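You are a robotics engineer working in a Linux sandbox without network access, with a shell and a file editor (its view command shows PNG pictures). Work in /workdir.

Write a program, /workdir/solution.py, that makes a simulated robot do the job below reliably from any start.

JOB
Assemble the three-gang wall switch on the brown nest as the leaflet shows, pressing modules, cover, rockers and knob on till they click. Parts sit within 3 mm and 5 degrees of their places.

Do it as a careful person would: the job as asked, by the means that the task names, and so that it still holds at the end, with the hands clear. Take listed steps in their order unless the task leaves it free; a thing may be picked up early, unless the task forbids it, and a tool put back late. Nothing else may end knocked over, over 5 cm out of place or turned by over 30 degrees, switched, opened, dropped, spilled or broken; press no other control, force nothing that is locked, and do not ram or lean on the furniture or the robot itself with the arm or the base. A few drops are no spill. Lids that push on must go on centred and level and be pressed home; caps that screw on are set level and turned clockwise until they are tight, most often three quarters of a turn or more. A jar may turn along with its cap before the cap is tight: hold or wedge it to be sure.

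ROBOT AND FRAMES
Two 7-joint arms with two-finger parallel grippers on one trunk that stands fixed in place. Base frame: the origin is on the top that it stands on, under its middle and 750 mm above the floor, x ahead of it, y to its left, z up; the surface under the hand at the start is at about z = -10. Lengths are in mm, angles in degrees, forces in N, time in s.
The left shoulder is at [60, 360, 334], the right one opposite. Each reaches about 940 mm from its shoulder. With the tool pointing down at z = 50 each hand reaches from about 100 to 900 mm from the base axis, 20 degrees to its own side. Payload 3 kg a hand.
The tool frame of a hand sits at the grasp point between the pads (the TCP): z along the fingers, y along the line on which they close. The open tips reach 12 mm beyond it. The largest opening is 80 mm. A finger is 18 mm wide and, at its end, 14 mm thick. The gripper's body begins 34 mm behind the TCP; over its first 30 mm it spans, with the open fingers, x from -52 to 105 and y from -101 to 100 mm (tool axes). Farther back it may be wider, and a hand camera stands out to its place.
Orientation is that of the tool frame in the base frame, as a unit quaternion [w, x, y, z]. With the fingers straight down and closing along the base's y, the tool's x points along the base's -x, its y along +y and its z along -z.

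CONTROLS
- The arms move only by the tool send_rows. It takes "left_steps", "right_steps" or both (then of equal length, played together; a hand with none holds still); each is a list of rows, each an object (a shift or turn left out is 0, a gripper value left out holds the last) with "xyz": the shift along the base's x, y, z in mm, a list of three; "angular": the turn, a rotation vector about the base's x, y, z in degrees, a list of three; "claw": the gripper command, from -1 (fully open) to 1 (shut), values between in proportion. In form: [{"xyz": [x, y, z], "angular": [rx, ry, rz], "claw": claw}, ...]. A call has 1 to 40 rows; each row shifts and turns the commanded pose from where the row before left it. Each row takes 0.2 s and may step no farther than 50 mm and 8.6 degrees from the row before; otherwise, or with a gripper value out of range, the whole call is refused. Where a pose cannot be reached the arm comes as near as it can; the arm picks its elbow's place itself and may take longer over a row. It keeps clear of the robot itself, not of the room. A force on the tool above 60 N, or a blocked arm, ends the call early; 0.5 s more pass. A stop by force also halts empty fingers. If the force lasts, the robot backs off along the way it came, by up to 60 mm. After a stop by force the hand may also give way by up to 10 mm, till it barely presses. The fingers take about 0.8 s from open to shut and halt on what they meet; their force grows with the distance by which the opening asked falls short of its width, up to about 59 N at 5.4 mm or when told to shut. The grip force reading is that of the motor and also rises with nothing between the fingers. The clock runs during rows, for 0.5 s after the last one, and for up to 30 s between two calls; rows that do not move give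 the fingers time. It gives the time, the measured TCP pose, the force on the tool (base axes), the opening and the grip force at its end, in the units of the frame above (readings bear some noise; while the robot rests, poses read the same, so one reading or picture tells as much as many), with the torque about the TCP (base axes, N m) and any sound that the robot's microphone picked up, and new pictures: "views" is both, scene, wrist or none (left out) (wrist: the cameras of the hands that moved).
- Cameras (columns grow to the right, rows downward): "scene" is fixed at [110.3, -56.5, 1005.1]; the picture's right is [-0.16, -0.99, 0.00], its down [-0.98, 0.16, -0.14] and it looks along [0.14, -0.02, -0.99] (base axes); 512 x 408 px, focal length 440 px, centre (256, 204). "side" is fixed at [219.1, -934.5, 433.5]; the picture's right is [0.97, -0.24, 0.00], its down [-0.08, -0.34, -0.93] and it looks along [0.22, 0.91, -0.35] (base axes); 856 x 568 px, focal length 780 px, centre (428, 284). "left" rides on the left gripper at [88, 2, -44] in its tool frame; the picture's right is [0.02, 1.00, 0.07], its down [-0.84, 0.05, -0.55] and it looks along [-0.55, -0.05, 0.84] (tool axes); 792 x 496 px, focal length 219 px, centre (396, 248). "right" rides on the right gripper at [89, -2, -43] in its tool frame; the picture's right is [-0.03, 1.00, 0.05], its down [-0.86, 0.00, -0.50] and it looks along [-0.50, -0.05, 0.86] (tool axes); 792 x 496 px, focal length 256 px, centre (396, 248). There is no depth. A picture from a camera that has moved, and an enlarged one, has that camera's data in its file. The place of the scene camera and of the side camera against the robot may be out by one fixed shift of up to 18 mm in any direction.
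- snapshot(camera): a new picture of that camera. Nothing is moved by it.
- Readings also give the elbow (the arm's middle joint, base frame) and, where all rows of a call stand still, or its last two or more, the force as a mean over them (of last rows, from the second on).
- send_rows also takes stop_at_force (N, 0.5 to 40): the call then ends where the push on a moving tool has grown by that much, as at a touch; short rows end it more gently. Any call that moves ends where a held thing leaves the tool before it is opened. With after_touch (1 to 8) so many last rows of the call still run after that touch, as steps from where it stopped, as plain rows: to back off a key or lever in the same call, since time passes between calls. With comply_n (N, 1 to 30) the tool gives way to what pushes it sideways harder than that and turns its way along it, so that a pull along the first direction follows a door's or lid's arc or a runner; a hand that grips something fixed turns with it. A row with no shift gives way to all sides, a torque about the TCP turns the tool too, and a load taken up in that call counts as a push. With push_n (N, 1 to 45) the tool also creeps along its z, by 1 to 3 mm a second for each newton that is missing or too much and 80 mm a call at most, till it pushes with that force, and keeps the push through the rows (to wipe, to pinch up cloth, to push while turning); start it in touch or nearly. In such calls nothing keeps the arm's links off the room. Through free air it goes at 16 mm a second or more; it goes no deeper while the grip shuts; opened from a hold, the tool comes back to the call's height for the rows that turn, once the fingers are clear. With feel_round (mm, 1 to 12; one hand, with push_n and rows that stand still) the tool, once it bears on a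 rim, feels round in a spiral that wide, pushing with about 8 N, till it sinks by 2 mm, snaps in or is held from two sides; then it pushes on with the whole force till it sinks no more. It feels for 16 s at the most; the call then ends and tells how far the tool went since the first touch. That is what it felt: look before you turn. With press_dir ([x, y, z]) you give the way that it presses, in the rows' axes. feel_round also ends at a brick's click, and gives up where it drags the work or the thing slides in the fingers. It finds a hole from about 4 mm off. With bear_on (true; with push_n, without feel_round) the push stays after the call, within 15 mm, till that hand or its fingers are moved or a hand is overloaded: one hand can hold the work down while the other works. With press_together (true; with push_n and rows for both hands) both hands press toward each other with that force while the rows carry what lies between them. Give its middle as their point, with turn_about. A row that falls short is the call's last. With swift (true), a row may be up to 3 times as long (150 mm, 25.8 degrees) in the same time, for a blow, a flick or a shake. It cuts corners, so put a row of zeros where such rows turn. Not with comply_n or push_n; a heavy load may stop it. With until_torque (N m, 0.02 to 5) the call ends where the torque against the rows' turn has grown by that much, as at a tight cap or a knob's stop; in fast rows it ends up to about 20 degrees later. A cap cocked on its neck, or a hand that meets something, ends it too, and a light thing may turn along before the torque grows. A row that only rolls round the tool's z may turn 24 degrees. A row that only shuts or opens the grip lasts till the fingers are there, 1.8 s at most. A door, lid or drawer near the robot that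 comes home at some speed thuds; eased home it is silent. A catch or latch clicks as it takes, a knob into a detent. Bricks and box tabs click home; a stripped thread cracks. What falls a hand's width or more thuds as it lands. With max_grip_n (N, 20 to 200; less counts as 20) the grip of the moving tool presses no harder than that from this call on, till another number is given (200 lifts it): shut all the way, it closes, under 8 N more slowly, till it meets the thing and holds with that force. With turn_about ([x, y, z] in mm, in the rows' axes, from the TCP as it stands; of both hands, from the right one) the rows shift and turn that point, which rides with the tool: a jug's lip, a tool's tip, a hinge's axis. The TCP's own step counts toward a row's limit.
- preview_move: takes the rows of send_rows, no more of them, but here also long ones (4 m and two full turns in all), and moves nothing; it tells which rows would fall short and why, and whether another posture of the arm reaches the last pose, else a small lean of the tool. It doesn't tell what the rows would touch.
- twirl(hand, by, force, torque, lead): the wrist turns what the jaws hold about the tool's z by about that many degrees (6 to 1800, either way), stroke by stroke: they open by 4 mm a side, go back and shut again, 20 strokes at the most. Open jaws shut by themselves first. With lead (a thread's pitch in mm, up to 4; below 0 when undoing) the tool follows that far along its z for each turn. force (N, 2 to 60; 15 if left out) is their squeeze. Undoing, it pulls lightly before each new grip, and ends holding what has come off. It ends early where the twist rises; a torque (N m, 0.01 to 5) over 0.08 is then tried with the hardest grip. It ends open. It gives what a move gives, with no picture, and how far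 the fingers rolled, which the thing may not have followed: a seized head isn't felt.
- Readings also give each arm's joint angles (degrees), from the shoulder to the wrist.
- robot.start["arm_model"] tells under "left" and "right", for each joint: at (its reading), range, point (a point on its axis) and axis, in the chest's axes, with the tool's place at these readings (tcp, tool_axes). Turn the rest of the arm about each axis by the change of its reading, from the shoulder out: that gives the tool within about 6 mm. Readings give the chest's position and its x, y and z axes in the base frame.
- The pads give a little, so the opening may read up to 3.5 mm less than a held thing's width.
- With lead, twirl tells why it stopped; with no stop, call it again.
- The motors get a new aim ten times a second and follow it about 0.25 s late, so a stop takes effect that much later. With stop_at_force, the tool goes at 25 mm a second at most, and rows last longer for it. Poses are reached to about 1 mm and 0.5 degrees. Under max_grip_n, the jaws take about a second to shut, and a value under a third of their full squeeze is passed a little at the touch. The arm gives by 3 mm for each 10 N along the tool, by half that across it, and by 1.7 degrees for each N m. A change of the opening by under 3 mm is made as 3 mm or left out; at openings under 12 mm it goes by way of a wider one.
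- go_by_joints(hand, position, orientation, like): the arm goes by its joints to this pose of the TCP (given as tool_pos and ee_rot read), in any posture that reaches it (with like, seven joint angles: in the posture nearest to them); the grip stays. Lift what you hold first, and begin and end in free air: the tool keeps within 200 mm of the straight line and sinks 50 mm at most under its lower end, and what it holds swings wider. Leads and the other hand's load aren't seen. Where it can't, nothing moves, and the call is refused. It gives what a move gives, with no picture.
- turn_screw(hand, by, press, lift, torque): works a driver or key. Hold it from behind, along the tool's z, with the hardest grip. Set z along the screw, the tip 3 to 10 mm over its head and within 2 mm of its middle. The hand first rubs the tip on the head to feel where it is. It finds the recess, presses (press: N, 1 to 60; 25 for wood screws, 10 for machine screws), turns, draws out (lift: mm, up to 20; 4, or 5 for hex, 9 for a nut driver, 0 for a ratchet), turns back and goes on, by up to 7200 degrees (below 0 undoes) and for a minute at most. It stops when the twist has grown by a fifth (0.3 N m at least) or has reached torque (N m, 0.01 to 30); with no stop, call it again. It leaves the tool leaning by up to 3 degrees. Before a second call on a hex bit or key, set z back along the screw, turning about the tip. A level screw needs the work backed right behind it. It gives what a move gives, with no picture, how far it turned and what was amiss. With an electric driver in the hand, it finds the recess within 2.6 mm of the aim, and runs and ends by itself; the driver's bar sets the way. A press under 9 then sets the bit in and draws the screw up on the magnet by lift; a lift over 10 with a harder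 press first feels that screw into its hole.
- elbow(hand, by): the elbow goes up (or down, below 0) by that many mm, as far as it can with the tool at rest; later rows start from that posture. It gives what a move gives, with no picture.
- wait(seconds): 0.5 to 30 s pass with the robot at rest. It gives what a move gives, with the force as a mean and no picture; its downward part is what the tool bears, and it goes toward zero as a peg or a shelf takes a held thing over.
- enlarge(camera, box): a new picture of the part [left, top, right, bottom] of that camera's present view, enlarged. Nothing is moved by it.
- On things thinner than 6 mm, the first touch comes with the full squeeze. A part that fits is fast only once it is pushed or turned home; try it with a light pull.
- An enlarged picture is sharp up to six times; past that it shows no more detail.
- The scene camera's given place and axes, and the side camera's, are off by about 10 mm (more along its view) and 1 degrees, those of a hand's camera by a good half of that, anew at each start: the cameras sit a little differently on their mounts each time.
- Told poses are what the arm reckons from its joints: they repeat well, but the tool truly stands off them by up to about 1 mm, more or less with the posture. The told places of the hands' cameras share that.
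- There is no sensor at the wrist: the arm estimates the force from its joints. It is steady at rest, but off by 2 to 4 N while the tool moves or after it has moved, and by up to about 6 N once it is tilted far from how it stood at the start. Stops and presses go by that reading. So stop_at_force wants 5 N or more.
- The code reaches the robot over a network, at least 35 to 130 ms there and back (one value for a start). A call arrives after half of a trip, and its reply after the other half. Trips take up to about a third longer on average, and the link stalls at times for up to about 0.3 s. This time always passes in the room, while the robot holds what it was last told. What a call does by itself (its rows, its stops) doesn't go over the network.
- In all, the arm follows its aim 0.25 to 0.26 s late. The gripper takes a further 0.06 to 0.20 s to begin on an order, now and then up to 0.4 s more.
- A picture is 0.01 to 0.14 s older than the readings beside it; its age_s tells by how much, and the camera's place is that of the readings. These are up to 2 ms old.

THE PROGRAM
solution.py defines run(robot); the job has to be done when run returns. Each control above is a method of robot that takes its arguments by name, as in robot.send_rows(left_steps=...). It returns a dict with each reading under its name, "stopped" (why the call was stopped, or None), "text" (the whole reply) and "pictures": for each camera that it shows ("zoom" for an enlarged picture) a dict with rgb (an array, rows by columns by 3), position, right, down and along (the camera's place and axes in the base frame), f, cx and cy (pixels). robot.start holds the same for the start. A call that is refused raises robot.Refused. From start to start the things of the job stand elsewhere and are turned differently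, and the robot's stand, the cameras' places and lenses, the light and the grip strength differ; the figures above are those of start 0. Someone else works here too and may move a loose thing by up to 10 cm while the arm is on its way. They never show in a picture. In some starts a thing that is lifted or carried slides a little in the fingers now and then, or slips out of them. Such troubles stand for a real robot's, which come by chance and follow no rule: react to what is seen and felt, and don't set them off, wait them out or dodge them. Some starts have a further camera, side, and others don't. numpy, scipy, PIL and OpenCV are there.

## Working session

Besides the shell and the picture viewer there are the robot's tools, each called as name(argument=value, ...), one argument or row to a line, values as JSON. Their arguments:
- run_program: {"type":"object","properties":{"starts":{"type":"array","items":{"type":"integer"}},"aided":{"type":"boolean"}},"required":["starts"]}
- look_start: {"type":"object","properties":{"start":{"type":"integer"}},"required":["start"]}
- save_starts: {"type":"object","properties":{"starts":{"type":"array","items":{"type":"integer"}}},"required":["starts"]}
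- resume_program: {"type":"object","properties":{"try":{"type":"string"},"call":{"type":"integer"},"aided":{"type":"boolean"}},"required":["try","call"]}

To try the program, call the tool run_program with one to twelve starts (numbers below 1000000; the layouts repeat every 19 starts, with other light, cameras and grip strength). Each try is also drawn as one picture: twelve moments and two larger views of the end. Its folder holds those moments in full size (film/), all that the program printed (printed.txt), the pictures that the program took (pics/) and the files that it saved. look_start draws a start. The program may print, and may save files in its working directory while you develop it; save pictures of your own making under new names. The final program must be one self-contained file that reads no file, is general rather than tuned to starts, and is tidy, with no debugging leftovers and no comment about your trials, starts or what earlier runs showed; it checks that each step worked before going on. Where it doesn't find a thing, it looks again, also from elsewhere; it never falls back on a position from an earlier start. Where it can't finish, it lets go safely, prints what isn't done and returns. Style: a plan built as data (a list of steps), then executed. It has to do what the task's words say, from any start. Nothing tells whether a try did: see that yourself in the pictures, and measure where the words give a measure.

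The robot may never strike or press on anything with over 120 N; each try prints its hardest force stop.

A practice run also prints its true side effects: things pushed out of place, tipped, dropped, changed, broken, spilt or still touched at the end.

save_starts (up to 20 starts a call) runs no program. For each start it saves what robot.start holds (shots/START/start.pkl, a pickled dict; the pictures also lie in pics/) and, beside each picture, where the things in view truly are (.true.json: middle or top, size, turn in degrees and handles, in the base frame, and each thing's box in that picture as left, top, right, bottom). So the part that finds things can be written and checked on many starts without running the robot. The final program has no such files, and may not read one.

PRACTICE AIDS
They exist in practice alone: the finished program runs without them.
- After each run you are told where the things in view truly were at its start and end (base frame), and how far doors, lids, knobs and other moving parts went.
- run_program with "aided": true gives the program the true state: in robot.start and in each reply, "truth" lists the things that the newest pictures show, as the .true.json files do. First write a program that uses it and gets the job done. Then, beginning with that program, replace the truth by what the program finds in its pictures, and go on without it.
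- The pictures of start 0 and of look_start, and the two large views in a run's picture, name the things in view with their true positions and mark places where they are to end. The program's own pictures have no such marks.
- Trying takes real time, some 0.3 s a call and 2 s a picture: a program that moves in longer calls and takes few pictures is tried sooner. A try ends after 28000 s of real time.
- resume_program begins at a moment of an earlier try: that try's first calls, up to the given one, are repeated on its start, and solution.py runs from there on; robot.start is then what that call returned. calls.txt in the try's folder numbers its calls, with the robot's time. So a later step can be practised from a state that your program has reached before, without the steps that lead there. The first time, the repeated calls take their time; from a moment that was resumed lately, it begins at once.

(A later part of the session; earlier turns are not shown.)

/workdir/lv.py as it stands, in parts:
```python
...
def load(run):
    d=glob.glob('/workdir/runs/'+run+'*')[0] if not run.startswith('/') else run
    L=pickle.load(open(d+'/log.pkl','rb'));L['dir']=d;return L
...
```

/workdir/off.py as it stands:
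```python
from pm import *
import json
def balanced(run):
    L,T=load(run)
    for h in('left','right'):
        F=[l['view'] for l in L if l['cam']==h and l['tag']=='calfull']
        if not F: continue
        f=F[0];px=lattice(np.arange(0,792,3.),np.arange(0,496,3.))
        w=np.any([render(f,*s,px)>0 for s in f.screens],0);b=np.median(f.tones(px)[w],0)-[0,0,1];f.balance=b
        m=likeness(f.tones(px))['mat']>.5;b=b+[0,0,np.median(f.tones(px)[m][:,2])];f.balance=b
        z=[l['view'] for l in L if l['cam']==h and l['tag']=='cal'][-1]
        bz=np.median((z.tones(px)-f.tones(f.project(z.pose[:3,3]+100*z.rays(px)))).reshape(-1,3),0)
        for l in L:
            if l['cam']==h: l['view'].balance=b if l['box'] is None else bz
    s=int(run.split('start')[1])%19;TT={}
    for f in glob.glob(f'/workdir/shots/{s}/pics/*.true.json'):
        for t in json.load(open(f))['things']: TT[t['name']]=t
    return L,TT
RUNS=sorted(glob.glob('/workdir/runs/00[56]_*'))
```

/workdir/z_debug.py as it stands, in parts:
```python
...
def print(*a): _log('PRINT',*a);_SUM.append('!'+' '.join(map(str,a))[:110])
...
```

```bash
cd /workdir && grep -E "MOVE|preview|PRINT|FOUND nest|judge find" runs/016_start2/debug.txt | cut -c1-250 | sed -E 's/row [0-9, ]+\(/(/' | head -40; echo; grep -E "MOVE|preview|PRINT|FOUND nest|judge find" runs/017_start3/debug.txt | cut -c1-350 | sed -E 's/row [0-9, ]+\(/(/' | head -20; sed -n '/MOVE grid/,/PRINT/p' runs/016_start2/debug.txt | head -12 | cut -c1-200
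```

```text
  33   judge find_things nest v16 0.65 fit#11 q0.66 [303.8   4.7  -7.1] yaw-87.6 tilt0.0 d [1.2 0.3 0. ]
  52 FOUND nest [303.8   4.7  -7.1] yaw-87.6 tilt0.0
  53 MOVE grid frame right seat cost 0.9 w24 take [232.6 166.4  12.1] yaw-185 tilt24 put [302.4   4.6  32.9] yaw-178 tilt24 24
  57 PRINT grid frame: the fingers met something; trying again
  58 MOVE grid frame right seat cost 1.5 w24 take [232.5 166.4  13.3] yaw-185 tilt36 put [301.9   4.6  34.1] yaw-178 tilt36 4
  61 PRINT grid frame: the fingers met something; trying again
  63 MOVE grid frame right seat cost 1.5 w24 take [233.  166.4  13.3] yaw-185 tilt36 put [301.8   4.6  34. ] yaw-178 tilt36 3
  65 PRINT grid frame: the fingers met something; trying again
  67 MOVE grid frame right seat cost 0.9 w24 take [233.4 166.1  12.4] yaw-185 tilt24 put [302.4   4.6  33.2] yaw-178 tilt24 4
  70 PRINT grid frame: the fingers met something; trying again
  71 MOVE grid frame right seat cost 1.5 w24 take [233.1 165.8  14.8] yaw-185 tilt24 put [302.5   4.7  35.6] yaw-178 tilt24 3
  74 PRINT grid frame: the fingers met something; trying again
  76 MOVE grid frame right seat cost 1.2 w24 take [233.1 166.   13.8] yaw-185 tilt24 put [302.5   4.7  34.5] yaw-178 tilt24 3
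  78 PRINT grid frame: the fingers met something; trying again
  80 MOVE grid frame right seat cost 1.7 w24 take [233.7 165.3  16.5] yaw-185 tilt12 put [303.1   4.7  37.4] yaw-178 tilt12 4
  94 MOVE dimmer module right seat cost 2.2 w46 take [ 441.8 -322.1    7.4] yaw-206 tilt-24 put [303.6   7.6  35.3] yaw-268 tilt63 15
  98 MOVE dimmer module right seat cost 2.3 w46 take [ 443.8 -322.2    7.2] yaw-206 tilt-24 put [303.6   7.8  35.3] yaw-268 tilt63 3
 125 MOVE heater module right DETOUR cost -0.1 w46 take [390.4 -52.4   7.4] yaw-195 tilt0 put [ 387.  -113.     7.2] yaw-225 tilt0 12
 140 MOVE heater module right DETOUR cost -0.1 w46 take [ 387.  -113.     7.2] yaw-225 tilt0 put [ 387.  -113.     7.2] yaw-225 tilt0 4
 153 MOVE heater module right DETOUR cost -0.1 w46 take [ 387.  -113.     7.2] yaw-225 tilt0 put [ 387.  -113.     7.2] yaw-225 tilt0 4
 166 MOVE heater module right DETOUR cost -0.1 w46 take [ 387.  -113.     7.2] yaw-225 tilt0 put [ 387.  -113.     7.2] yaw-225 tilt0 4
 179 MOVE heater module right DETOUR cost -0.1 w46 take [ 387.  -113.     7.2] yaw-225 tilt0 put [ 387.  -113.     7.2] yaw-225 tilt0 4
 192 MOVE heater module right DETOUR cost -0.1 w46 take [ 387.  -113.     7.2] yaw-225 tilt0 put [ 387.  -113.     7.2] yaw-225 tilt0 4
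 204 MOVE heater module right DETOUR cost -0.1 w46 take [ 387.  -113.     7.2] yaw-225 tilt0 put [ 387.  -113.     7.2] yaw-225 tilt0 4
 217 MOVE heater module right DETOUR cost -0.1 w46 take [ 387.  -113.     7.2] yaw-225 tilt0 put [ 387.  -113.     7.2] yaw-225 tilt0 4
 231 MOVE heater module right DETOUR cost -0.1 w46 take [ 387.  -113.     7.2] yaw-225 tilt0 put [ 387.  -113.     7.2] yaw-225 tilt0 4
 245 MOVE heater module right DETOUR cost -0.1 w46 take [ 387.  -113.     7.2] yaw-225 tilt0 put [ 387.  -113.     7.2] yaw-225 tilt0 4
 255 PRINT Not done: the heater module could not be fitted

  53 MOVE grid frame right seat cost 0.9 w24 take [232.6 166.4  12.1] yaw-185 tilt24 put [302.4   4.6  32.9] yaw-178 tilt24 24
  55     send r 25  t66 [233.6, 165.8, 49.3] F [-0.6, 2.8, 0.7] w 29.5 q [ 43  36  33 121 -70  46 -47]  
  56   judge check grid frame v30 0.65 fit#55 q0.69 [234.4 166.3   4.4] yaw85.3 tilt0.2 d [0.5 0.  0. ]
  56     send r 2  t67 [232.8, 166.2, 25.7] F [-1.1, 1.1, 0.4] w 29.5   
  57     send r 4 {'stop_at_force': 7} t68 [232.7, 166.5, 19.8] F [-1.5, 1.9, -0.4] w 29.5   STOP stopped in row 4 (right hand): the force on the tool changed by as much as was asked; the commanded po
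  57 PRINT grid frame: the fingers met something; trying again
  58 MOVE grid frame right seat cost 1.5 w24 take [232.5 166.4  13.3] yaw-185 tilt36 put [301.9   4.6  34.1] yaw-178 tilt36 4
  59     send r 5  t72 [232.1, 166.9, 51.7] F [0.2, -0.5, 1.2] w 35.5   
  59     send r 2  t74 [232.0, 166.9, 51.7] F [0.2, -0.6, 1.3] w 29.5   
  60   judge check grid frame v31 0.61 fit#56 q0.67 [234.9 166.3   4.5] yaw85.3 tilt0.2 d [ 0.5 -0.   0. ]
  61     send r 2  t75 [233.4, 166.1, 25.1] F [-0.3, -0.8, 3.3] w 29.5   
  61     send r 3 {'stop_at_force': 7} t76 [233.7, 166.0, 20.3] F [-0.1, -0.3, 3.0] w 29.5   STOP stopped in row 3 (right hand): the force on the tool changed by as much as was asked; the commanded pogrep: runs/017_start3/debug.txt: No such file or directory
```

```bash
cd /workdir && grep -E "FOUND|judge (find|recog)" runs/018_start7/debug.txt | cut -c1-120; sed -n '/DONE dimmer/,$p' runs/018_start7/debug.txt | grep -v "send . 1  " | sed -E 's/row [0-9, ]+\(/(/; s/STOP stopped in row/STOP/; s/ hand\): the force on the tool changed.*//' | cut -c1-170 
```

```text
grep: runs/018_start7/debug.txt: No such file or directory
sed: can't read runs/018_start7/debug.txt: No such file or directory
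```

```bash
cd /workdir && cat > dl.sh <<'EOF'
# compact log:  sh dl.sh RUN 'sedrange'
sed -n "$2p" runs/$1/debug.txt | grep -v -E "send . 1  t" | sed -E 's/row [0-9, ]+\(/(/; s/STOP stopped in row/STOP/; s/ \((left|right) hand\): the force on the tool changed.*//; s/ +/ /g; s/, /,/g; s/stop_at_force/saf/; s/[{}'"'"']//g; s/send //; s/ module//; s/judge //' | cut -c1-${3:-170}
EOF
grep -E "FOUND|judge (find|recog)" runs/016_start7/debug.txt | cut -c1-100; sh dl.sh 016_start7 '/DONE dimmer/,$'
```

```text
  31   judge recognise nest v15 0.68 fit#9 q0.70 [ 324.2 -114.2   -1.4] yaw-96.0 tilt0.0 d [-0.1 -1.
  33   judge find_things nest v16 0.65 fit#11 q0.69 [ 325.2 -114.9   -1.4] yaw84.0 tilt0.0 d [ 1.  -
  36   judge recognise cover frame v18 0.82 fit#12 q0.87 [415.6  76.3  -1.2] yaw-245.6 tilt0.0 d [-0
  37   judge recognise grid frame v19 0.41 fit#16 q0.62 [283.2  60.8  11.2] yaw83.9 tilt0.0 d [-0.5 
  39   judge recognise dimmer module v20 0.14 fit#22 q0.24 [ 241.6 -250.1   16.1] yaw-265.8 tilt0.0 
  40   judge recognise dimmer module v21 0.68 fit#25 q0.75 [ 329.5 -297.5   10.3] yaw23.3 tilt87.0 d
  42   judge recognise light module v22 0.62 fit#27 q0.68 [414.8 -29.1   9.5] yaw-170.1 tilt87.0 d [
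  43   judge recognise knob v23 0.20 fit#35 q0.30 [ 249.7 -250.5    9.2] yaw-84.6 tilt87.0 d [-1.4 -
  44   judge recognise knob v24 0.17 fit#44 q0.26 [ 231.9 -257.8    8.8] yaw-174.8 tilt87.0 d [ 1.  
  45   judge recognise knob v25 0.75 fit#51 q0.82 [ 149.3 -203.6   -0.6] yaw12.3 tilt0.0 d [0.8 0.3 
  46   judge recognise white rocker v26 0.71 fit#52 q0.89 [ 237.5 -258.9   -0.2] yaw-265.7 tilt0.0 d
  52   judge recognise heater module v29 0.57 fit#56 q0.60 [ 219.7 -381.6   10.9] yaw67.9 tilt87.0 d
  54   judge recognise red rocker v30 0.67 fit#64 q0.81 [ 293.7 -445.2   -1.4] yaw-245.0 tilt0.0 d [
  54 FOUND nest [ 325.2 -114.9   -1.4] yaw84.0 tilt0.0
  54 FOUND cover frame [415.6  76.3  -1.2] yaw-245.6 tilt0.0
  54 FOUND grid frame [283.2  60.8  11.2] yaw83.9 tilt0.0
  54 FOUND dimmer module [ 329.5 -297.5   10.3] yaw23.3 tilt87.0
  54 FOUND heater module [ 219.7 -381.6   10.9] yaw67.9 tilt87.0
  54 FOUND light module [414.8 -29.1   9.5] yaw-170.1 tilt87.0
  54 FOUND red rocker [ 293.7 -445.2   -1.4] yaw-245.0 tilt0.0
  54 FOUND knob [ 149.3 -203.6   -0.6] yaw12.3 tilt0.0
  54 FOUND white rocker [ 237.5 -258.9   -0.2] yaw-265.7 tilt0.0
 310   judge recognise red rocker v74 0.21 fit#124 q0.28 [616.8 434.7  -1.5] yaw-2.2 tilt0.0 d [-0.4
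 312   judge recognise red rocker v75 0.22 fit#131 q0.30 [620.2 526.3  -1.4] yaw-2.0 tilt0.0 d [ 0.3
 324   judge recognise red rocker v79 0.21 fit#140 q0.28 [629.1 422.8  -1.3] yaw88.2 tilt0.0 d [-0.2
 104 DONE dimmer
 105 preview right hand would fall short: (row 13: the arm would meet the robots body; short by 23.0 mm and 4.0 degrees; another posture of the arm reaches the last pose)
 106 preview right hand would fall short: (row 11: the arm would meet the robots body; short by 23.0 mm and 4.0 degrees; another posture of the arm reaches the last pose)
 107 preview right hand would fall short: (row 11: the arm would meet the robots body; short by 23.0 mm and 4.0 degrees; another posture of the arm reaches the last pose)
 107 preview right hand would fall short: (row 10: the arm would meet the robots body; short by 23.0 mm and 4.0 degrees; another posture of the arm reaches the last pose)
 108 preview right hand would fall short: (row 13: the arm would meet the robots body; short by 23.0 mm and 4.0 degrees; another posture of the arm reaches the last pose)
 108 preview right hand would fall short: (row 12: the arm would meet the robots body; short by 23.0 mm and 4.0 degrees; another posture of the arm reaches the last pose)
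 109 preview right hand would fall short: (row 13: the arm would meet the robots body; short by 23.0 mm and 4.0 degrees; another posture of the arm reaches the last pose)
 109 preview right hand would fall short: (row 13: the arm would meet the robots body; short by 23.0 mm and 4.0 degrees; another posture of the arm reaches the last pose)
 110 preview right hand would fall short: (row 13: the arm would meet the robots body; short by 23.0 mm and 4.0 degrees; another posture of the arm reaches the last pose)
 110 preview right hand would fall short: (row 13: the arm would meet the robots body; short by 23.0 mm and 4.0 degrees; another posture of the arm reaches the last pose)
 111 preview right hand would fall short: (row 13: the arm would meet the robots body; short by 23.0 mm and 4.0 degrees; another posture of the arm reaches the last pose)
 111 preview right hand would fall short: (row 13: the arm would meet the robots body; short by 23.0 mm and 4.0 degrees; another posture of the arm reaches the last pose)
 112 preview right hand would fall short: (row 11: the arm would meet the robots body; short by 23.0 mm and 4.0 degrees; another posture of the arm reaches the last pose)
 112 preview right hand would fall short: (row 10: the arm would meet the robots body; short by 23.0 mm and 4.0 degrees; another posture of the arm reaches the last pose)
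 113 preview right hand would fall short: (row 13: the arm would meet the robots body; short by 23.0 mm and 4.0 degrees; another posture of the arm reaches the last pose)
 113 preview right hand would fall short: (row 11: the arm would meet the robots body; short by 23.0 mm and 4.0 degrees; another posture of the arm reaches the last pose)
 114 preview right hand would fall short: (row 13: the arm would meet the robots body; short by 23.0 mm and 4.0 degrees; another posture of the arm reaches the last pose)
 114 preview right hand would fall short: (row 13: the arm would meet the robots body; short by 23.0 mm and 4.0 degrees; another posture of the arm reaches the last pose)
 115 preview right hand would fall short: (row 13: the arm would meet the robots body; short by 23.0 mm and 4.0 degrees; another posture of the arm reaches the last pose)
 115 preview right hand would fall short: (row 13: the arm would meet the robots body; short by 23.0 mm and 4.0 degrees; another posture of the arm reaches the last pose)
 115 MOVE heater right DETOUR cost 4.6 w26 take [ 208.6 -382.1 14.5] yaw-22 tilt48 put [ 324.9 -232.9 13. ] yaw-90 tilt48 17
 117 r 18 t133 [207.9,-381.6,52.4] F [-2.4,1.1,1.6] w 11.2 q [-79 17 54 167 -13 53 14] 
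 118 r 2 t134 [208.0,-381.5,52.4] F [-2.5,1.1,1.7] w 32.2 
 118 check heater v42 0.70 fit#87 q0.73 [ 220.8 -381.9 10.6] yaw67.8 tilt87.0 d [ 1.1 -0.3 -0.4]
 119 r 2 t136 [209.6,-382.5,37.0] F [-1.9,1.4,2.0] w 32.2 
 120 r 6 saf: 7 t138 [209.9,-382.9,15.2] F [-2.5,1.9,2.3] w 32.2 STOP stopped in
 121 r 2 t140 [209.7,-382.8,16.0] F [-2.1,1.8,1.6] w 25.8 
 124 r 13 t144 [324.7,-233.5,27.4] F [-2.7,1.3,-0.9] w 25.8 q [-78 55 59 171 21 -4 44] 
 125 fit#88 v43 heater q0.78 [-0.7 -0.3 0. 0.2 0.2 -0.2 0. ]
 126 r 3 t145 [325.0,-232.3,19.7] F [-2.4,1.2,-1.2] w 25.8 
 127 fit#89 v44 heater q0.78 [ 0.1 0. -0. 0.1 -0.1 0.3 0. ]
 128 r 3 saf: 7 t147 [324.8,-232.2,16.0] F [-2.5,1.0,0.5] w 25.8 STOP stopped in
 129 r 2 t148 [324.8,-232.2,15.9] F [-2.2,0.9,-0.9] w 31.8 
 130 r 2 t149 [324.7,-232.0,46.0] F [-1.1,1.1,-1.8] w 31.8 
 130 MOVE heater right seat cost 3.0 w46 take [ 334.7 -243. 13. ] yaw-180 tilt-24 put [327.8 -89.8 40.6] yaw84 tilt63 37
 135 r 38 t160 [335.8,-242.6,49.4] F [-1.8,1.4,1.3] w 31.8 q [ -61 35 67 155 -43 45 -132] 
 136 r 2 t162 [334.9,-243.5,51.2] F [-1.9,1.3,1.3] w 51.8 
 137 check heater v45 0.58 fit#90 q0.78 [ 330.3 -242.9 9.3] yaw-0.5 tilt86.6 d [ 0.8 0.1 -0.2]
 138 r 2 t163 [335.0,-242.0,35.4] F [-2.4,1.0,1.8] w 51.8 
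 139 r 6 saf: 7 t165 [335.7,-243.2,13.8] F [-1.9,2.2,1.8] w 51.8 STOP stopped in
 140 r 2 t167 [335.8,-243.4,14.6] F [-2.0,1.9,1.2] w 45.4 
 145 r 22 t173 [327.0,-89.1,80.3] F [-2.0,1.3,-0.5] w 45.4 q [ 22 41 37 117 -39 99 2] 
 146 fit#91 v46 heater q0.67 [-1. 0.4 1.3 0.4 -1.2 0.6 0. ]
 146 fit#92 v46 grid frame q0.65 [1. 0.1 0.9 0. 0. 0. 0. ]
 148 r 4 t175 [329.5,-87.1,63.3] F [-2.1,0.9,-0.3] w 45.4 
 148 fit#93 v47 heater q0.70 [ 0.2 0. -0.1 0.3 -0.2 0.5 0. ]
 148 fit#94 v47 grid frame q0.70 [1.1 0.1 1. 0. 0. 0. 0. ]
 150 r 7 saf: 14 t177 [329.4,-87.6,49.7] F [-2.0,1.0,-0.8] w 45.4 
 152 r 2 t178 [329.4,-87.6,49.7] F [-2.1,1.0,-0.7] w 52.4 
 152 r 2 t180 [328.9,-87.4,79.7] F [-1.4,1.5,-0.9] w 52.4 
 153 check heater v48 0.00 fit#95 q0.80 [328.6 -93.3 37.7] yaw-96.0 tilt0.4 d [ 1.1 -0.3 2.4]
 154 r 2 t182 [328.9,-87.2,79.5] F [-1.4,1.4,-1.0] w 8.8 
 155 r 11 t185 [327.6,-93.1,78.4] F [-1.6,1.0,0.6] w 8.8 q [-16 13 52 158 -34 18 -14] 
 157 r 10 saf: 6 t188 [328.1,-93.1,57.3] F [-1.9,0.9,1.1] w 8.8 q [ -7 17 42 156 -45 16 -7] STOP stopped in
 159 r 4 push_n: 12 t189 [328.5,-92.8,57.0] F [-3.0,-1.4,12.2] w 9.0 
 161 r 4 push_n: 22 t190 [328.4,-92.6,57.0] F [-2.9,-3.9,22.1] w 8.7 
 163 r 4 push_n: 32 t192 [328.4,-92.2,56.9] F [-4.2,-5.1,32.5] w 8.7 
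 164 r 4 push_n: 39 t193 [328.4,-92.2,56.9] F [-5.0,-5.7,37.0] w 8.7 
 166 r 4 push_n: 45 t195 [328.4,-92.2,56.9] F [-6.0,-6.5,44.7] w 8.7 
 167 r 3 t196 [327.9,-92.7,90.3] F [-1.5,1.4,-1.1] w 8.8 
 168 check heater v49 0.13 fit#96 q0.83 [327.7 -93.7 36.7] yaw-95.8 tilt0.1 d [ 0.2 -0.7 1.4]
 168 DONE heater
 170 MOVE light right DETOUR cost -0.1 w46 take [411. -29.8 13. ] yaw10 tilt0 put [428.7 -27. 12.9] yaw0 tilt0 12
 171 r 13 t200 [411.0,-29.9,50.9] F [-2.0,1.9,0.0] w 8.8 q [ 13 25 26 138 -30 21 55] 
 172 r 2 t202 [411.0,-30.0,50.8] F [-2.0,1.9,0.0] w 51.9 
 173 check light v50 0.61 fit#97 q0.74 [415. -29.3 9.5] yaw-170.1 tilt86.7 d [ 0.2 -0.1 -0. ]
 173 r 2 t204 [411.0,-29.9,36.2] F [-1.6,1.0,-0.5] w 51.9 
 174 r 6 saf: 7 t205 [411.2,-29.6,13.5] F [-1.5,1.1,0.2] w 51.9 
 175 r 2 t206 [411.2,-29.7,13.6] F [-1.3,1.2,2.5] w 45.9 
 177 r 7 t209 [428.3,-26.8,25.7] F [-1.1,0.9,0.4] w 45.9 
 178 fit#98 v51 light q0.70 [-0.5 0.2 -0.3 -0.1 -0.7 -0.2 0. ]
 179 r 3 t210 [428.2,-26.7,17.6] F [-1.5,0.9,1.4] w 45.9 
 180 fit#99 v52 light q0.81 [-0.1 0. 0.1 -0. 0.9 0. 0. ]
 181 r 3 saf: 7 t212 [428.2,-26.8,13.8] F [-1.7,1.1,1.9] w 45.9 
 181 r 2 t213 [428.1,-26.7,13.9] F [-1.4,1.0,2.0] w 51.9 
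 182 r 2 t214 [428.9,-27.3,44.0] F [-1.5,0.9,0.5] w 51.9 
 185 r 30 t221 [248.2,-619.6,378.8] F [-1.3,1.9,-0.2] w 51.9 q [-53 -44 -1 151 -1 73 -8] 
 185 MOVE light left seat cost 2.2 w46 take [427.5 -27. 12.9] yaw0 tilt-21 put [ 322.5 -139.9 40.5] yaw-96 tilt66 31
 188 l 32 t229 [426.2,-27.0,51.1] F [-0.5,0.0,1.0] w 30.0 q [ 32 28 12 130 -72 21 110] 
 189 l 2 t230 [426.2,-27.0,51.2] F [-0.4,0.0,1.0] w 52.0 
 190 check light v53 0.55 fit#100 q0.70 [432.3 -27. 9.9] yaw-180.2 tilt86.6 d [-0.2 0. 0.5]
 190 l 2 t232 [427.1,-27.3,36.7] F [0.0,0.1,1.9] w 52.0 
 191 l 6 saf: 7 t234 [427.6,-27.1,13.8] F [-0.1,-0.2,3.9] w 52.1 
 192 l 2 t235 [427.9,-26.6,13.7] F [-0.5,1.1,6.0] w 45.4 
 197 l 22 t240 [322.1,-140.5,79.3] F [-0.7,2.9,-0.2] w 45.4 q [ 55 72 32 55 -48 126 -11] 
 198 fit#101 v54 light q0.78 [ 0.5 0.4 -0.3 -0. -1.1 0.1 0. ]
 198 fit#102 v54 grid frame q0.63 [ 0.3 -0.4 0.6 0. 0. 0.2 0. ]
 199 l 4 t242 [322.8,-140.6,59.3] F [-1.3,3.3,-0.1] w 45.4 
 200 fit#103 v55 light q0.72 [ 0.7 0.2 -0.3 0.3 -0.4 0.3 0. ]
 200 fit#104 v55 grid frame q0.72 [ 0.3 -0.4 0.8 0. 0. 0.2 0. ]
 202 l 6 saf: 14 t244 [323.0,-140.7,49.3] F [-0.7,2.7,2.9] w 45.4 
 204 l 2 t245 [323.0,-140.9,49.3] F [-0.9,3.0,3.9] w 52.4 
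 204 l 2 t246 [322.4,-140.4,78.1] F [-1.5,2.7,-0.3] w 52.4 
 205 check light v56 0.00 fit#105 q0.78 [ 323.4 -137.3 36.6] yaw84.0 tilt1.6 d [ 0.5 -0.6 1.3]
 206 l 2 t250 [322.4,-140.5,78.2] F [-1.5,2.7,-0.6] w 9.7 
 208 l 13 t253 [323.7,-137.4,79.1] F [0.2,0.2,1.2] w 9.7 q [ 7 45 55 120 -55 45 2] 
 210 l 10 saf: 6 t256 [322.5,-137.0,57.2] F [-1.6,-0.5,1.6] w 9.7 q [ 9 47 52 119 -57 44 2] STOP stopped in
 213 l 4 push_n: 12 t257 [322.7,-137.2,57.1] F [-2.9,1.5,13.4] w 9.6 
 215 l 4 push_n: 22 t258 [322.8,-137.3,57.1] F [-3.9,4.5,21.4] w 9.6 
 218 l 4 push_n: 32 t260 [322.9,-137.4,57.0] F [-4.9,8.0,31.7] w 9.6 
 220 l 4 push_n: 39 t261 [323.2,-137.2,57.3] F [-5.8,10.3,37.3] w 9.6 
 222 l 4 push_n: 45 t263 [323.4,-137.2,57.3] F [-6.5,12.8,45.0] w 9.6 
 223 l 3 t264 [322.8,-135.8,84.1] F [-1.3,-0.9,-0.9] w 9.7 
 224 check light v57 0.13 fit#106 q0.76 [ 323.8 -136.4 36.8] yaw84.3 tilt0.2 d [1. 0.3 1.5]
 224 DONE light
 224 MOVE cover frame left seat cost 2.1 w18 take [386.1 62.9 14. ] yaw-66 tilt0 put [ 293. -111.5 46.7] yaw-96 tilt0 10
 226 l 11 t267 [386.0,62.6,53.1] F [-0.7,-0.9,0.6] w 9.7 q [-16 30 49 143 -56 27 16] 
 226 l 2 t269 [386.0,62.5,53.1] F [-0.4,-1.0,0.4] w 24.7 
 227 check cover frame v58 0.86 fit#107 q0.88 [416.6 76.4 -0.7] yaw-245.4 tilt0.2 d [1. 0.1 0.5]
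 228 l 2 t270 [387.2,62.8,25.2] F [0.5,-0.6,2.2] w 24.7 
 228 l 3 saf: 7 t271 [386.9,62.7,15.1] F [0.2,-0.8,2.8] w 24.7 
 230 l 2 t272 [386.9,62.7,15.2] F [0.2,-0.5,3.3] w 16.9 
 233 l 14 t276 [292.6,-111.7,69.4] F [1.1,0.2,0.5] w 16.7 q [ 6 42 55 127 -57 41 6] 
 234 fit#108 v59 cover frame q0.83 [-0. 0.5 1.7 5.1 -1.2 -0. 0. ]
 234 fit#109 v59 grid frame q0.61 [1.5 0.2 0.5 0. 0. 0.1 0. ]
 235 l 3 t278 [293.5,-111.3,61.3] F [-0.3,-0.4,1.2] w 16.7 
 235 fit#110 v60 cover frame q0.85 [ 0. 0. -0. 0. -0. 0.1 0. ]
 236 fit#111 v60 grid frame q0.56 [1.5 0.1 0.5 0. 0. 0.1 0. ]
 237 l 3 saf: 14 t279 [293.6,-112.5,59.4] F [-0.8,2.2,8.4] w 16.7 
 238 l 2 t281 [293.6,-112.6,59.4] F [-0.2,0.4,1.2] w 24.7 
 239 l 2 t282 [293.8,-111.3,86.7] F [0.6,-0.4,0.3] w 24.7 
 240 check cover frame v61 0.76 fit#112 q0.80 [ 326.4 -115.3 38.7] yaw84.4 tilt8.9 d [ 1.2 -0.4 7.2]
 240 l 2 t283 [293.6,-111.5,86.5] F [0.3,-0.3,0.4] w 51.7 
 241 l 6 t285 [325.3,-114.8,69.5] F [-0.2,0.3,2.0] w 51.7 
 243 l 8 saf: 6 t287 [325.7,-115.0,64.8] F [-0.3,0.3,2.2] w 51.7 STOP stopped in
 246 l 4 push_n: 12 t288 [325.8,-115.1,64.6] F [-1.0,3.6,12.2] w 51.7 
 249 l 4 push_n: 22 t290 [325.9,-115.4,64.4] F [-1.9,6.5,20.8] w 51.7 
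 252 l 4 push_n: 32 t291 [325.8,-115.7,64.2] F [-2.8,7.9,33.0] w 51.7 
 254 l 4 push_n: 39 t292 [325.8,-115.8,64.1] F [-3.6,10.2,40.7] w 51.7 
 256 l 4 push_n: 45 t294 [325.9,-115.9,64.0] F [-3.5,11.2,43.7] w 51.7 
 258 l 3 t295 [325.4,-115.1,92.5] F [-0.4,-0.2,0.4] w 51.7 
 258 check cover frame v62 0.74 fit#113 q0.78 [ 326.6 -115.4 39. ] yaw84.8 tilt9.0 d [ 1.4 -0.5 7.4]
 258 DONE cover frame
 259 MOVE red rocker left seat cost 1.5 w46 take [ 293.2 -444.2 12.9] yaw-65 tilt-21 put [327.6 -91.9 53.3] yaw-96 tilt-21 14
 261 l 15 t299 [293.0,-444.3,50.8] F [1.0,-0.4,1.3] w 51.7 q [ 54 76 37 55 -54 42 32] 
 261 check red rocker v63 0.76 fit#114 q0.88 [ 295.6 -445.1 -0.4] yaw-244.9 tilt0.2 d [1.9 0.1 1. ]
 262 MOVE red rocker left seat cost 1.3 w46 take [ 295.2 -444.1 13.5] yaw-65 tilt-21 put [327.6 -91.9 52.8] yaw-96 tilt-21 3
 262 l 4 t301 [295.3,-443.7,51.8] F [0.5,-0.2,0.5] w 51.7 
 263 check red rocker v64 0.76 fit#115 q0.87 [ 295.7 -445. -0.5] yaw-244.8 tilt0.2 d [ 0.1 0.1 -0. ]
 264 l 2 t303 [294.8,-444.0,24.0] F [0.1,0.3,0.0] w 51.7 
 264 l 3 saf: 7 t304 [295.7,-443.8,13.9] F [0.5,1.7,3.0] w 51.5 
 265 l 2 t306 [296.0,-443.9,13.9] F [0.0,-0.3,3.7] w 45.3 
 269 l 18 t310 [328.0,-91.3,71.3] F [-0.3,-0.3,2.7] w 45.3 q [ -2 41 48 134 -68 11 5] 
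 270 fit#116 v65 red rocker q0.77 [-0.1 0.7 0. 0.1 -0.7 0.2 0. ]
 270 fit#117 v65 cover frame q0.39 [ 1.7 -1.1 1.5 0. 0. 0.4 0. ]
 272 l 3 t312 [328.7,-94.2,66.5] F [-1.5,0.1,12.1] w 45.3 
 274 fit#118 v66 red rocker q0.73 [ 0.9 0.3 -1.1 0.7 -4.8 -1. 0. ]
 274 fit#119 v66 cover frame q0.31 [ 2. -1.1 1.3 0. 0. 0.1 0. ]
 277 l 3 t314 [328.5,-93.2,62.9] F [2.5,2.3,25.5] w 45.4 
 283 fit#120 v67 red rocker q0.73 [ 0.6 0.3 -1.2 1.6 -5.2 -0.6 0. ]
 283 fit#121 v67 cover frame q0.27 [ 0.9 -1.2 1.7 0. 0. -0. 0. ]
 287 l 3 t318 [326.5,-94.7,63.0] F [4.5,11.5,54.9] w 45.6 
 289 PRINT red rocker: stopped in (left hand): the force on the tool passed its limit at 66 N (the readings are from after the stop); the commanded pose is now the measur
 290 l 2 t320 [326.8,-94.7,62.5] F [0.4,-0.9,0.7] w 51.4 
 290 l 2 t321 [326.0,-94.6,93.2] F [-0.3,-1.3,0.2] w 51.4 
 292 l 17 t325 [346.1,-89.0,169.8] F [-1.5,0.1,-0.6] w 51.4 q [ 0 32 54 116 -2 62 55] 
 294 l 13 t329 [336.0,-104.5,229.7] F [-1.2,0.9,-0.2] w 51.4 q [ 13 38 60 99 -34 94 4] 
 297 l 13 t333 [333.5,-187.1,359.1] F [-0.8,-0.4,-0.1] w 51.4 q [13 31 55 87 3 87 66] 
 299 l 13 t337 [333.1,72.0,357.5] F [-0.3,-1.3,0.8] w 51.4 q [-16 -20 48 126 28 95 22] 
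 302 l 23 t343 [249.0,619.9,379.9] F [-0.2,-1.3,0.6] w 51.4 q [-47 -44 -6 151 -5 73 -4] 
 303 r 10 t345 [332.7,-447.8,358.5] F [-2.6,0.7,1.2] w 51.9 q [-33 -30 17 141 -1 96 -20] 
 308 r 29 t352 [364.4,277.9,355.3] F [-1.2,0.4,1.2] w 51.9 q [ 15 33 55 90 1 57 111] 
 310 recognise red rocker v74 0.21 fit#124 q0.28 [616.8 434.7 -1.5] yaw-2.2 tilt0.0 d [-0.4 1. -0.1]
 312 recognise red rocker v75 0.22 fit#131 q0.30 [620.2 526.3 -1.4] yaw-2.0 tilt0.0 d [ 0.3 1.5 -0.1]
 316 r 38 t363 [248.3,-667.6,355.8] F [-2.2,1.6,1.6] w 51.9 q [-32 -22 -13 136 -25 89 -38] 
 319 r 21 t368 [569.2,-307.5,356.1] F [-2.6,1.2,1.7] w 51.9 q [ -8 13 14 97 0 101 7] 
 322 r 18 t373 [544.7,106.0,356.1] F [-2.2,2.4,0.5] w 51.9 q [15 24 26 87 21 72 82] 
 324 recognise red rocker v79 0.21 fit#140 q0.28 [629.1 422.8 -1.3] yaw88.2 tilt0.0 d [-0.2 -0.8 0.1]
 326 r 18 t379 [200.5,-108.3,355.5] F [-0.7,1.5,2.2] w 51.9 q [ 19 -39 22 147 30 96 30] 
 329 r 12 t383 [198.2,142.2,355.8] F [-0.8,1.4,2.5] w 51.9 q [ 23 2 43 114 26 79 57] 
 333 r 34 t391 [498.9,-666.9,355.4] F [-1.1,1.4,2.3] w 51.9 q [-18 14 -13 96 -12 97 -30] 
 336 r 13 t395 [250.0,-619.5,380.2] F [-1.5,0.7,1.2] w 51.9 q [-33 -46 -17 150 -12 75 3] 
 337 l 10 t397 [349.6,591.5,355.5] F [-0.8,0.7,-0.2] w 51.4 q [-32 -16 2 130 -14 91 -28] 
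 338 PRINT Not done: the red rocker could not be fitted
 339 l 10 t401 [249.9,620.3,379.8] F [-0.4,-1.0,0.5] w 51.4 q [-46 -44 -6 150 -4 73 -5] 
```

```bash
cd /workdir && python3 lv.py 016_start7 v16 v58 f108 v60 v61 v62 v57 v65 016_start2 f55
```

```text
(no output)
```

View /workdir/v/l.png

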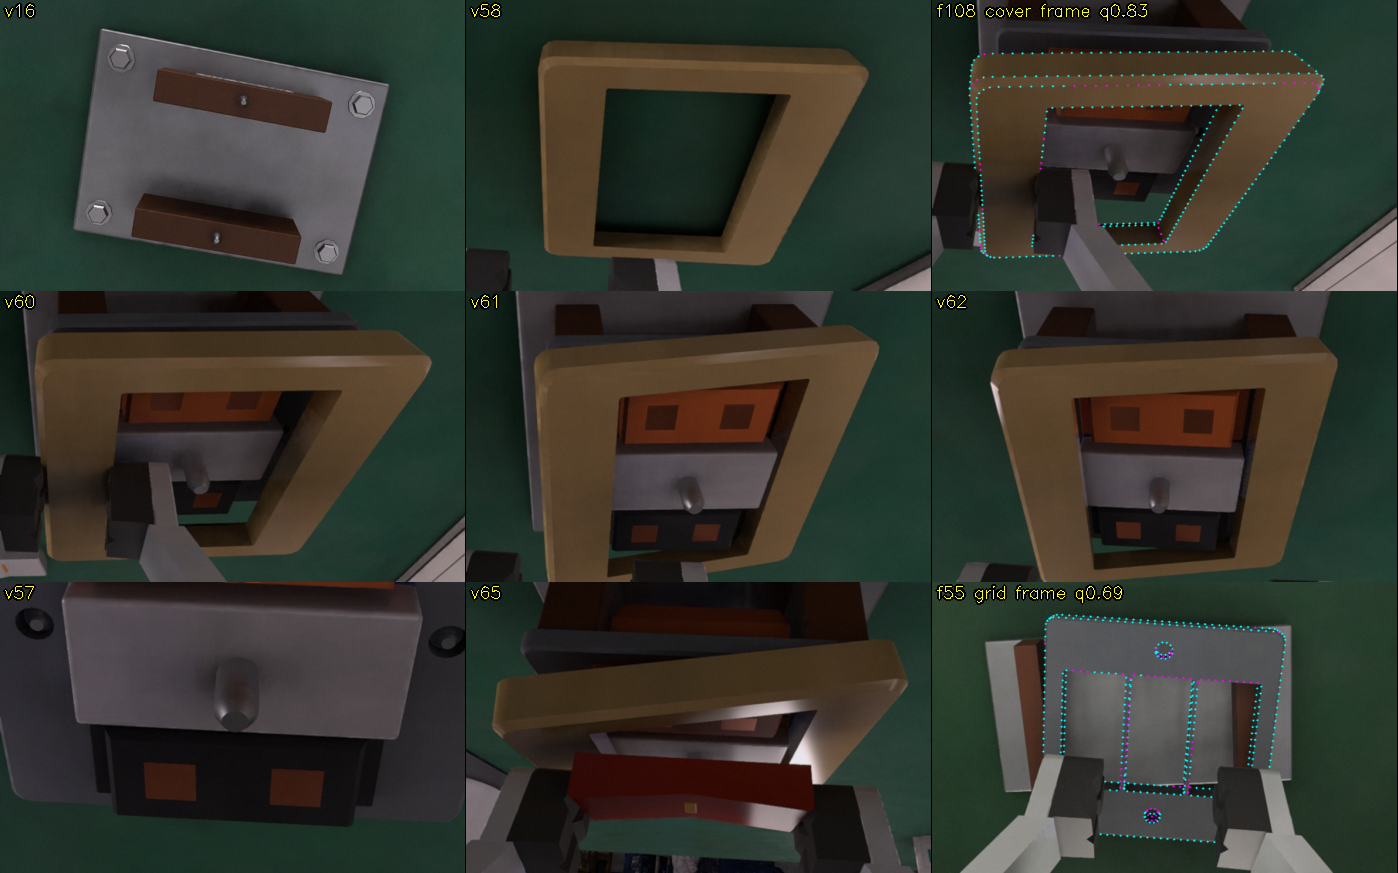

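```bash
cd /workdir && sh dl.sh 016_start2 '/MOVE grid/,/DONE grid/' | grep -E "MOVE|saf|check" | head -24; sh dl.sh 016_start3 '/MOVE grid/,/DONE grid/' | grep -E "MOVE|saf|check";  sh dl.sh 016_start7 '/MOVE grid/,/DONE grid/' | grep -E "MOVE|saf|check"; sh dl.sh 016_start3 '/DONE grid/,$' | grep -E "MOVE|preview" | head -5; grep -n "stop_at_force" runs/016_start2/calls.txt | head -3 | cut -c1-700
```

```text
 53 MOVE grid frame right seat cost 0.9 w24 take [232.6 166.4 12.1] yaw-185 tilt24 put [302.4 4.6 32.9] yaw-178 tilt24 24
 56 check grid frame v30 0.65 fit#55 q0.69 [234.4 166.3 4.4] yaw85.3 tilt0.2 d [0.5 0. 0. ]
 57 r 4 saf: 7 t68 [232.7,166.5,19.8] F [-1.5,1.9,-0.4] w 29.5 STOP stopped in
 58 MOVE grid frame right seat cost 1.5 w24 take [232.5 166.4 13.3] yaw-185 tilt36 put [301.9 4.6 34.1] yaw-178 tilt36 4
 60 check grid frame v31 0.61 fit#56 q0.67 [234.9 166.3 4.5] yaw85.3 tilt0.2 d [ 0.5 -0. 0. ]
 61 r 3 saf: 7 t76 [233.7,166.0,20.3] F [-0.1,-0.3,3.0] w 29.5 STOP stopped in
 63 MOVE grid frame right seat cost 1.5 w24 take [233. 166.4 13.3] yaw-185 tilt36 put [301.8 4.6 34. ] yaw-178 tilt36 3
 64 check grid frame v32 0.63 fit#57 q0.68 [234.7 166. 4.5] yaw85.2 tilt0.1 d [-0.2 -0.3 -0. ]
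 65 r 4 saf: 7 t84 [232.3,166.2,19.9] F [-1.3,0.9,2.1] w 29.5 STOP stopped in
 67 MOVE grid frame right seat cost 0.9 w24 take [233.4 166.1 12.4] yaw-185 tilt24 put [302.4 4.6 33.2] yaw-178 tilt24 4
 69 check grid frame v33 0.63 fit#58 q0.69 [234.5 165.7 4.5] yaw85.2 tilt0.3 d [-0.3 -0.3 0. ]
 70 r 4 saf: 7 t91 [232.8,166.2,19.8] F [-0.8,0.4,1.8] w 29.5 STOP stopped in
 71 MOVE grid frame right seat cost 1.5 w24 take [233.1 165.8 14.8] yaw-185 tilt24 put [302.5 4.7 35.6] yaw-178 tilt24 3
 73 check grid frame v34 0.64 fit#59 q0.70 [234.4 165.9 4.6] yaw85.2 tilt0.3 d [-0. 0.2 0.1]
 74 r 3 saf: 7 t99 [232.5,165.8,19.9] F [-1.8,-1.3,3.8] w 29.5 STOP stopped in
 76 MOVE grid frame right seat cost 1.2 w24 take [233.1 166. 13.8] yaw-185 tilt24 put [302.5 4.7 34.5] yaw-178 tilt24 3
 77 check grid frame v35 0.62 fit#60 q0.69 [234.4 165.3 4.4] yaw85.1 tilt0.3 d [-0. -0.6 -0.3]
 78 r 3 saf: 7 t106 [233.0,165.2,19.9] F [-0.4,-0.7,1.7] w 29.6 STOP stopped in
 80 MOVE grid frame right seat cost 1.7 w24 take [233.7 165.3 16.5] yaw-185 tilt12 put [303.1 4.7 37.4] yaw-178 tilt12 4
 82 check grid frame v36 0.59 fit#61 q0.66 [234.5 165.2 4.7] yaw85.1 tilt0.3 d [ 0.2 -0.1 0.4]
 83 r 3 saf: 7 t114 [234.2,165.1,18.8] F [-0.4,-0.7,-0.8] w 29.6 STOP stopped in
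 92 r 4 saf: 14 t125 [304.0,4.5,40.7] F [0.6,1.1,-0.7] w 22.4 
 94 check grid frame v41 0.12 fit#70 q0.64 [304.5 4.5 25.4] yaw-267.4 tilt0.3 d [ 0.8 -0.2 0.1]
 56 MOVE grid frame right seat cost 1.7 w22 take [284.9 178.3 17.8] yaw1 tilt0 put [347.1 10.2 34.9] yaw1 tilt0 21
 60 check grid frame v35 0.61 fit#85 q0.68 [283.9 179.3 3.5] yaw-269.3 tilt0.1 d [-1. 1. -1.2]
 60 MOVE grid frame right seat cost 2.0 w17 take [255.6 179. 9.7] yaw-269 tilt0 put [318.7 9.9 27.9] yaw-269 tilt-0 14
 62 check grid frame v36 0.60 fit#86 q0.65 [284.6 178.2 3.7] yaw-269.2 tilt0.5 d [ 0.6 -1.1 0.2]
 64 r 4 saf: 7 t74 [257.2,178.4,19.9] F [-0.7,0.3,1.6] w 23.2 STOP stopped in
 65 MOVE grid frame right seat cost 2.0 w17 take [256.3 177.8 9.9] yaw-269 tilt-0 put [318.7 9.9 27.9] yaw-269 tilt-0 3
 67 check grid frame v37 0.62 fit#87 q0.65 [285.9 179.1 3.5] yaw-269.1 tilt0.5 d [ 1.3 0.9 -0.2]
 67 MOVE grid frame right seat cost 2.0 w17 take [257.6 178.7 9.8] yaw-269 tilt-0 put [318.7 9.9 27.9] yaw-269 tilt-0 3
 69 check grid frame v38 0.63 fit#88 q0.65 [286.1 179.1 3.5] yaw-269.1 tilt0.5 d [ 0.2 -0. 0. ]
 70 r 4 saf: 7 t83 [259.0,179.1,9.8] F [-0.3,-0.4,1.8] w 23.2 
 82 r 4 saf: 14 t94 [318.3,9.4,29.3] F [-1.0,-0.5,3.1] w 16.6 
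 84 check grid frame v43 0.46 fit#97 q0.66 [346.7 8.8 22.9] yaw-269.4 tilt0.6 d [-0.3 -1.4 1.1]
 54 MOVE grid frame right seat cost 0.4 w23 take [283.9 60.7 18.1] yaw-6 tilt12 put [ 325.8 -115. 37.7] yaw-6 tilt12 17
 57 check grid frame v31 0.64 fit#71 q0.66 [283.3 60.6 10.6] yaw83.9 tilt0.3 d [ 0.1 -0.2 -0.6]
 58 r 4 saf: 7 t72 [284.4,61.0,17.8] F [-2.8,0.9,1.9] w 30.1 
 65 r 4 saf: 14 t80 [325.9,-114.9,38.4] F [-1.2,1.2,3.0] w 22.6 
 67 check grid frame v34 0.12 fit#76 q0.63 [ 325.1 -114.6 31.3] yaw84.1 tilt0.2 d [-0.1 0.3 0.6]
 89 MOVE dimmer left DETOUR cost -0.1 w44 take [ 264.4 -181.7 8. ] yaw-166 tilt-0 put [ 306. -227. 4.9] yaw-180 tilt-0 35
 95 MOVE dimmer left DETOUR cost -0.1 w44 take [ 265.4 -181. 5.6] yaw-166 tilt0 put [ 306.1 -227. 4.9] yaw-180 tilt-0 3
 109 MOVE dimmer left DETOUR cost -0.1 w44 take [ 306. -227. 4.9] yaw-180 tilt-0 put [ 306. -227. 4.9] yaw-180 tilt-0 4
 122 MOVE dimmer left DETOUR cost -0.1 w44 take [ 306. -227. 4.9] yaw-180 tilt-0 put [ 306. -227. 4.9] yaw-180 tilt-0 4
 135 MOVE dimmer left DETOUR cost -0.1 w44 take [ 306. -227. 4.9] yaw-180 tilt-0 put [ 306. -227. 4.9] yaw-180 tilt-0 4
```

```bash
cd /workdir && python3 - <<'EOF'
import pickle,json,glob
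s=pickle.load(open('shots/7/start.pkl','rb'))
print(s['arm_model']['left']['range'],s['arm_model']['right']['range'])
print(glob.glob('shots/7/pics/*true*'))
T={}
for f in glob.glob('shots/7/pics/*true*'):
    j=json.load(open(f))
    for t in (j if isinstance(j,list) else j['things']): T[(t['name'],tuple(t.get('middle',t.get('top'))))]=t
for t in T.values(): print({k:v for k,v in t.items() if k!='box'})
EOF
ls *.py
```

```text
[[-164.0, 164.0], [-99.0, 99.0], [-164.0, 164.0], [6.0, 174.0], [-164.0, 164.0], [-33.0, 179.0], [-209.0, 119.0]] [[-164.0, 164.0], [-99.0, 99.0], [-164.0, 164.0], [6.0, 174.0], [-164.0, 164.0], [-33.0, 179.0], [-209.0, 119.0]]
['shots/7/pics/000_side.true.json', 'shots/7/pics/000_scene.true.json', 'shots/7/pics/000_right.true.json', 'shots/7/pics/000_left.true.json']
dev.py
devlib.py
e1.py
ed.py
exp1.py
exp2.py
exp3.py
exp4.py
exp5.py
lv.py
mont.py
off.py
pm.py
showlog.py
solution.py
t1.py
t2.py
t_col.py
t_finger.py
t_finger2.py
t_parts.py
t_parts2.py
t_parts3.py
t_parts4.py
t_static.py
x_common.py
x_hand.py
z_debug.pyTraceback (most recent call last):
  File "<stdin>", line 8, in <module>
TypeError: 'NoneType' object is not iterable
```

```bash
cd /workdir && python3 - <<'EOF'
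import pickle,json,glob
T={}
for f in glob.glob('shots/14/pics/*true*'):
    j=json.load(open(f))
    for t in (j if isinstance(j,list) else j['things']) or []: T[(t['name'],tuple(t.get('middle',t.get('top'))))]=t
for t in T.values(): print({k:v for k,v in t.items() if k!='box'})
EOF
```

```text
Traceback (most recent call last):
  File "<stdin>", line 5, in <module>
TypeError: 'NoneType' object is not iterable
```

View /workdir/shots/14/pics/000_scene.png

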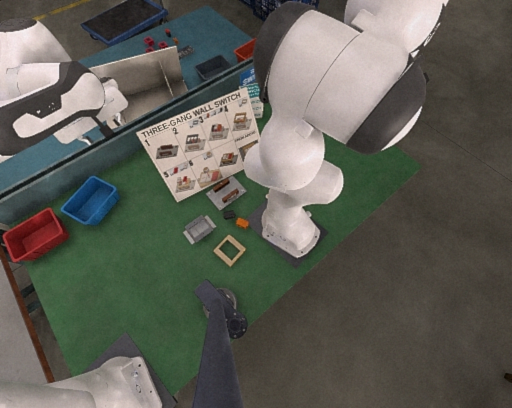

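```bash
cd /workdir && head -c 500 shots/14/pics/000_scene.true.json; echo; for f in shots/14/pics/*true*; do echo $f $(wc -c < $f); done; grep -n "true" off.py pm.py t_*.py | head -5
```

```text
{"time_s": 0.0, "things": [{"name": "grid frame", "centre": [252.0, -121.0, 13.0], "size": [77.0, 77.0, 5.0], "yaw": -96.0, "tilt": 0, "foot_top_z": [10.0, 15.0], "box": [185, 215, 213, 242]}, {"name": "light switch module", "centre": [212.0, -237.0, 9.0], "size": [22.0, 46.0, 26.0], "yaw": -31.0, "tilt": 87, "foot_top_z": [-3.0, 20.0], "box": [223, 210, 236, 220]}, {"name": "dimmer module", "centre": [365.0, -656.0, 9.0], "size": [22.0, 46.0, 37.0], "yaw": -161.0, "tilt": 87, "foot_top_z": [-3.
shots/14/pics/000_left.true.json 1492
shots/14/pics/000_right.true.json 1699
shots/14/pics/000_scene.true.json 1610
shots/14/pics/000_side.true.json 1699
off.py:16:    for f in glob.glob(f'/workdir/shots/{s}/pics/*.true.json'):
```

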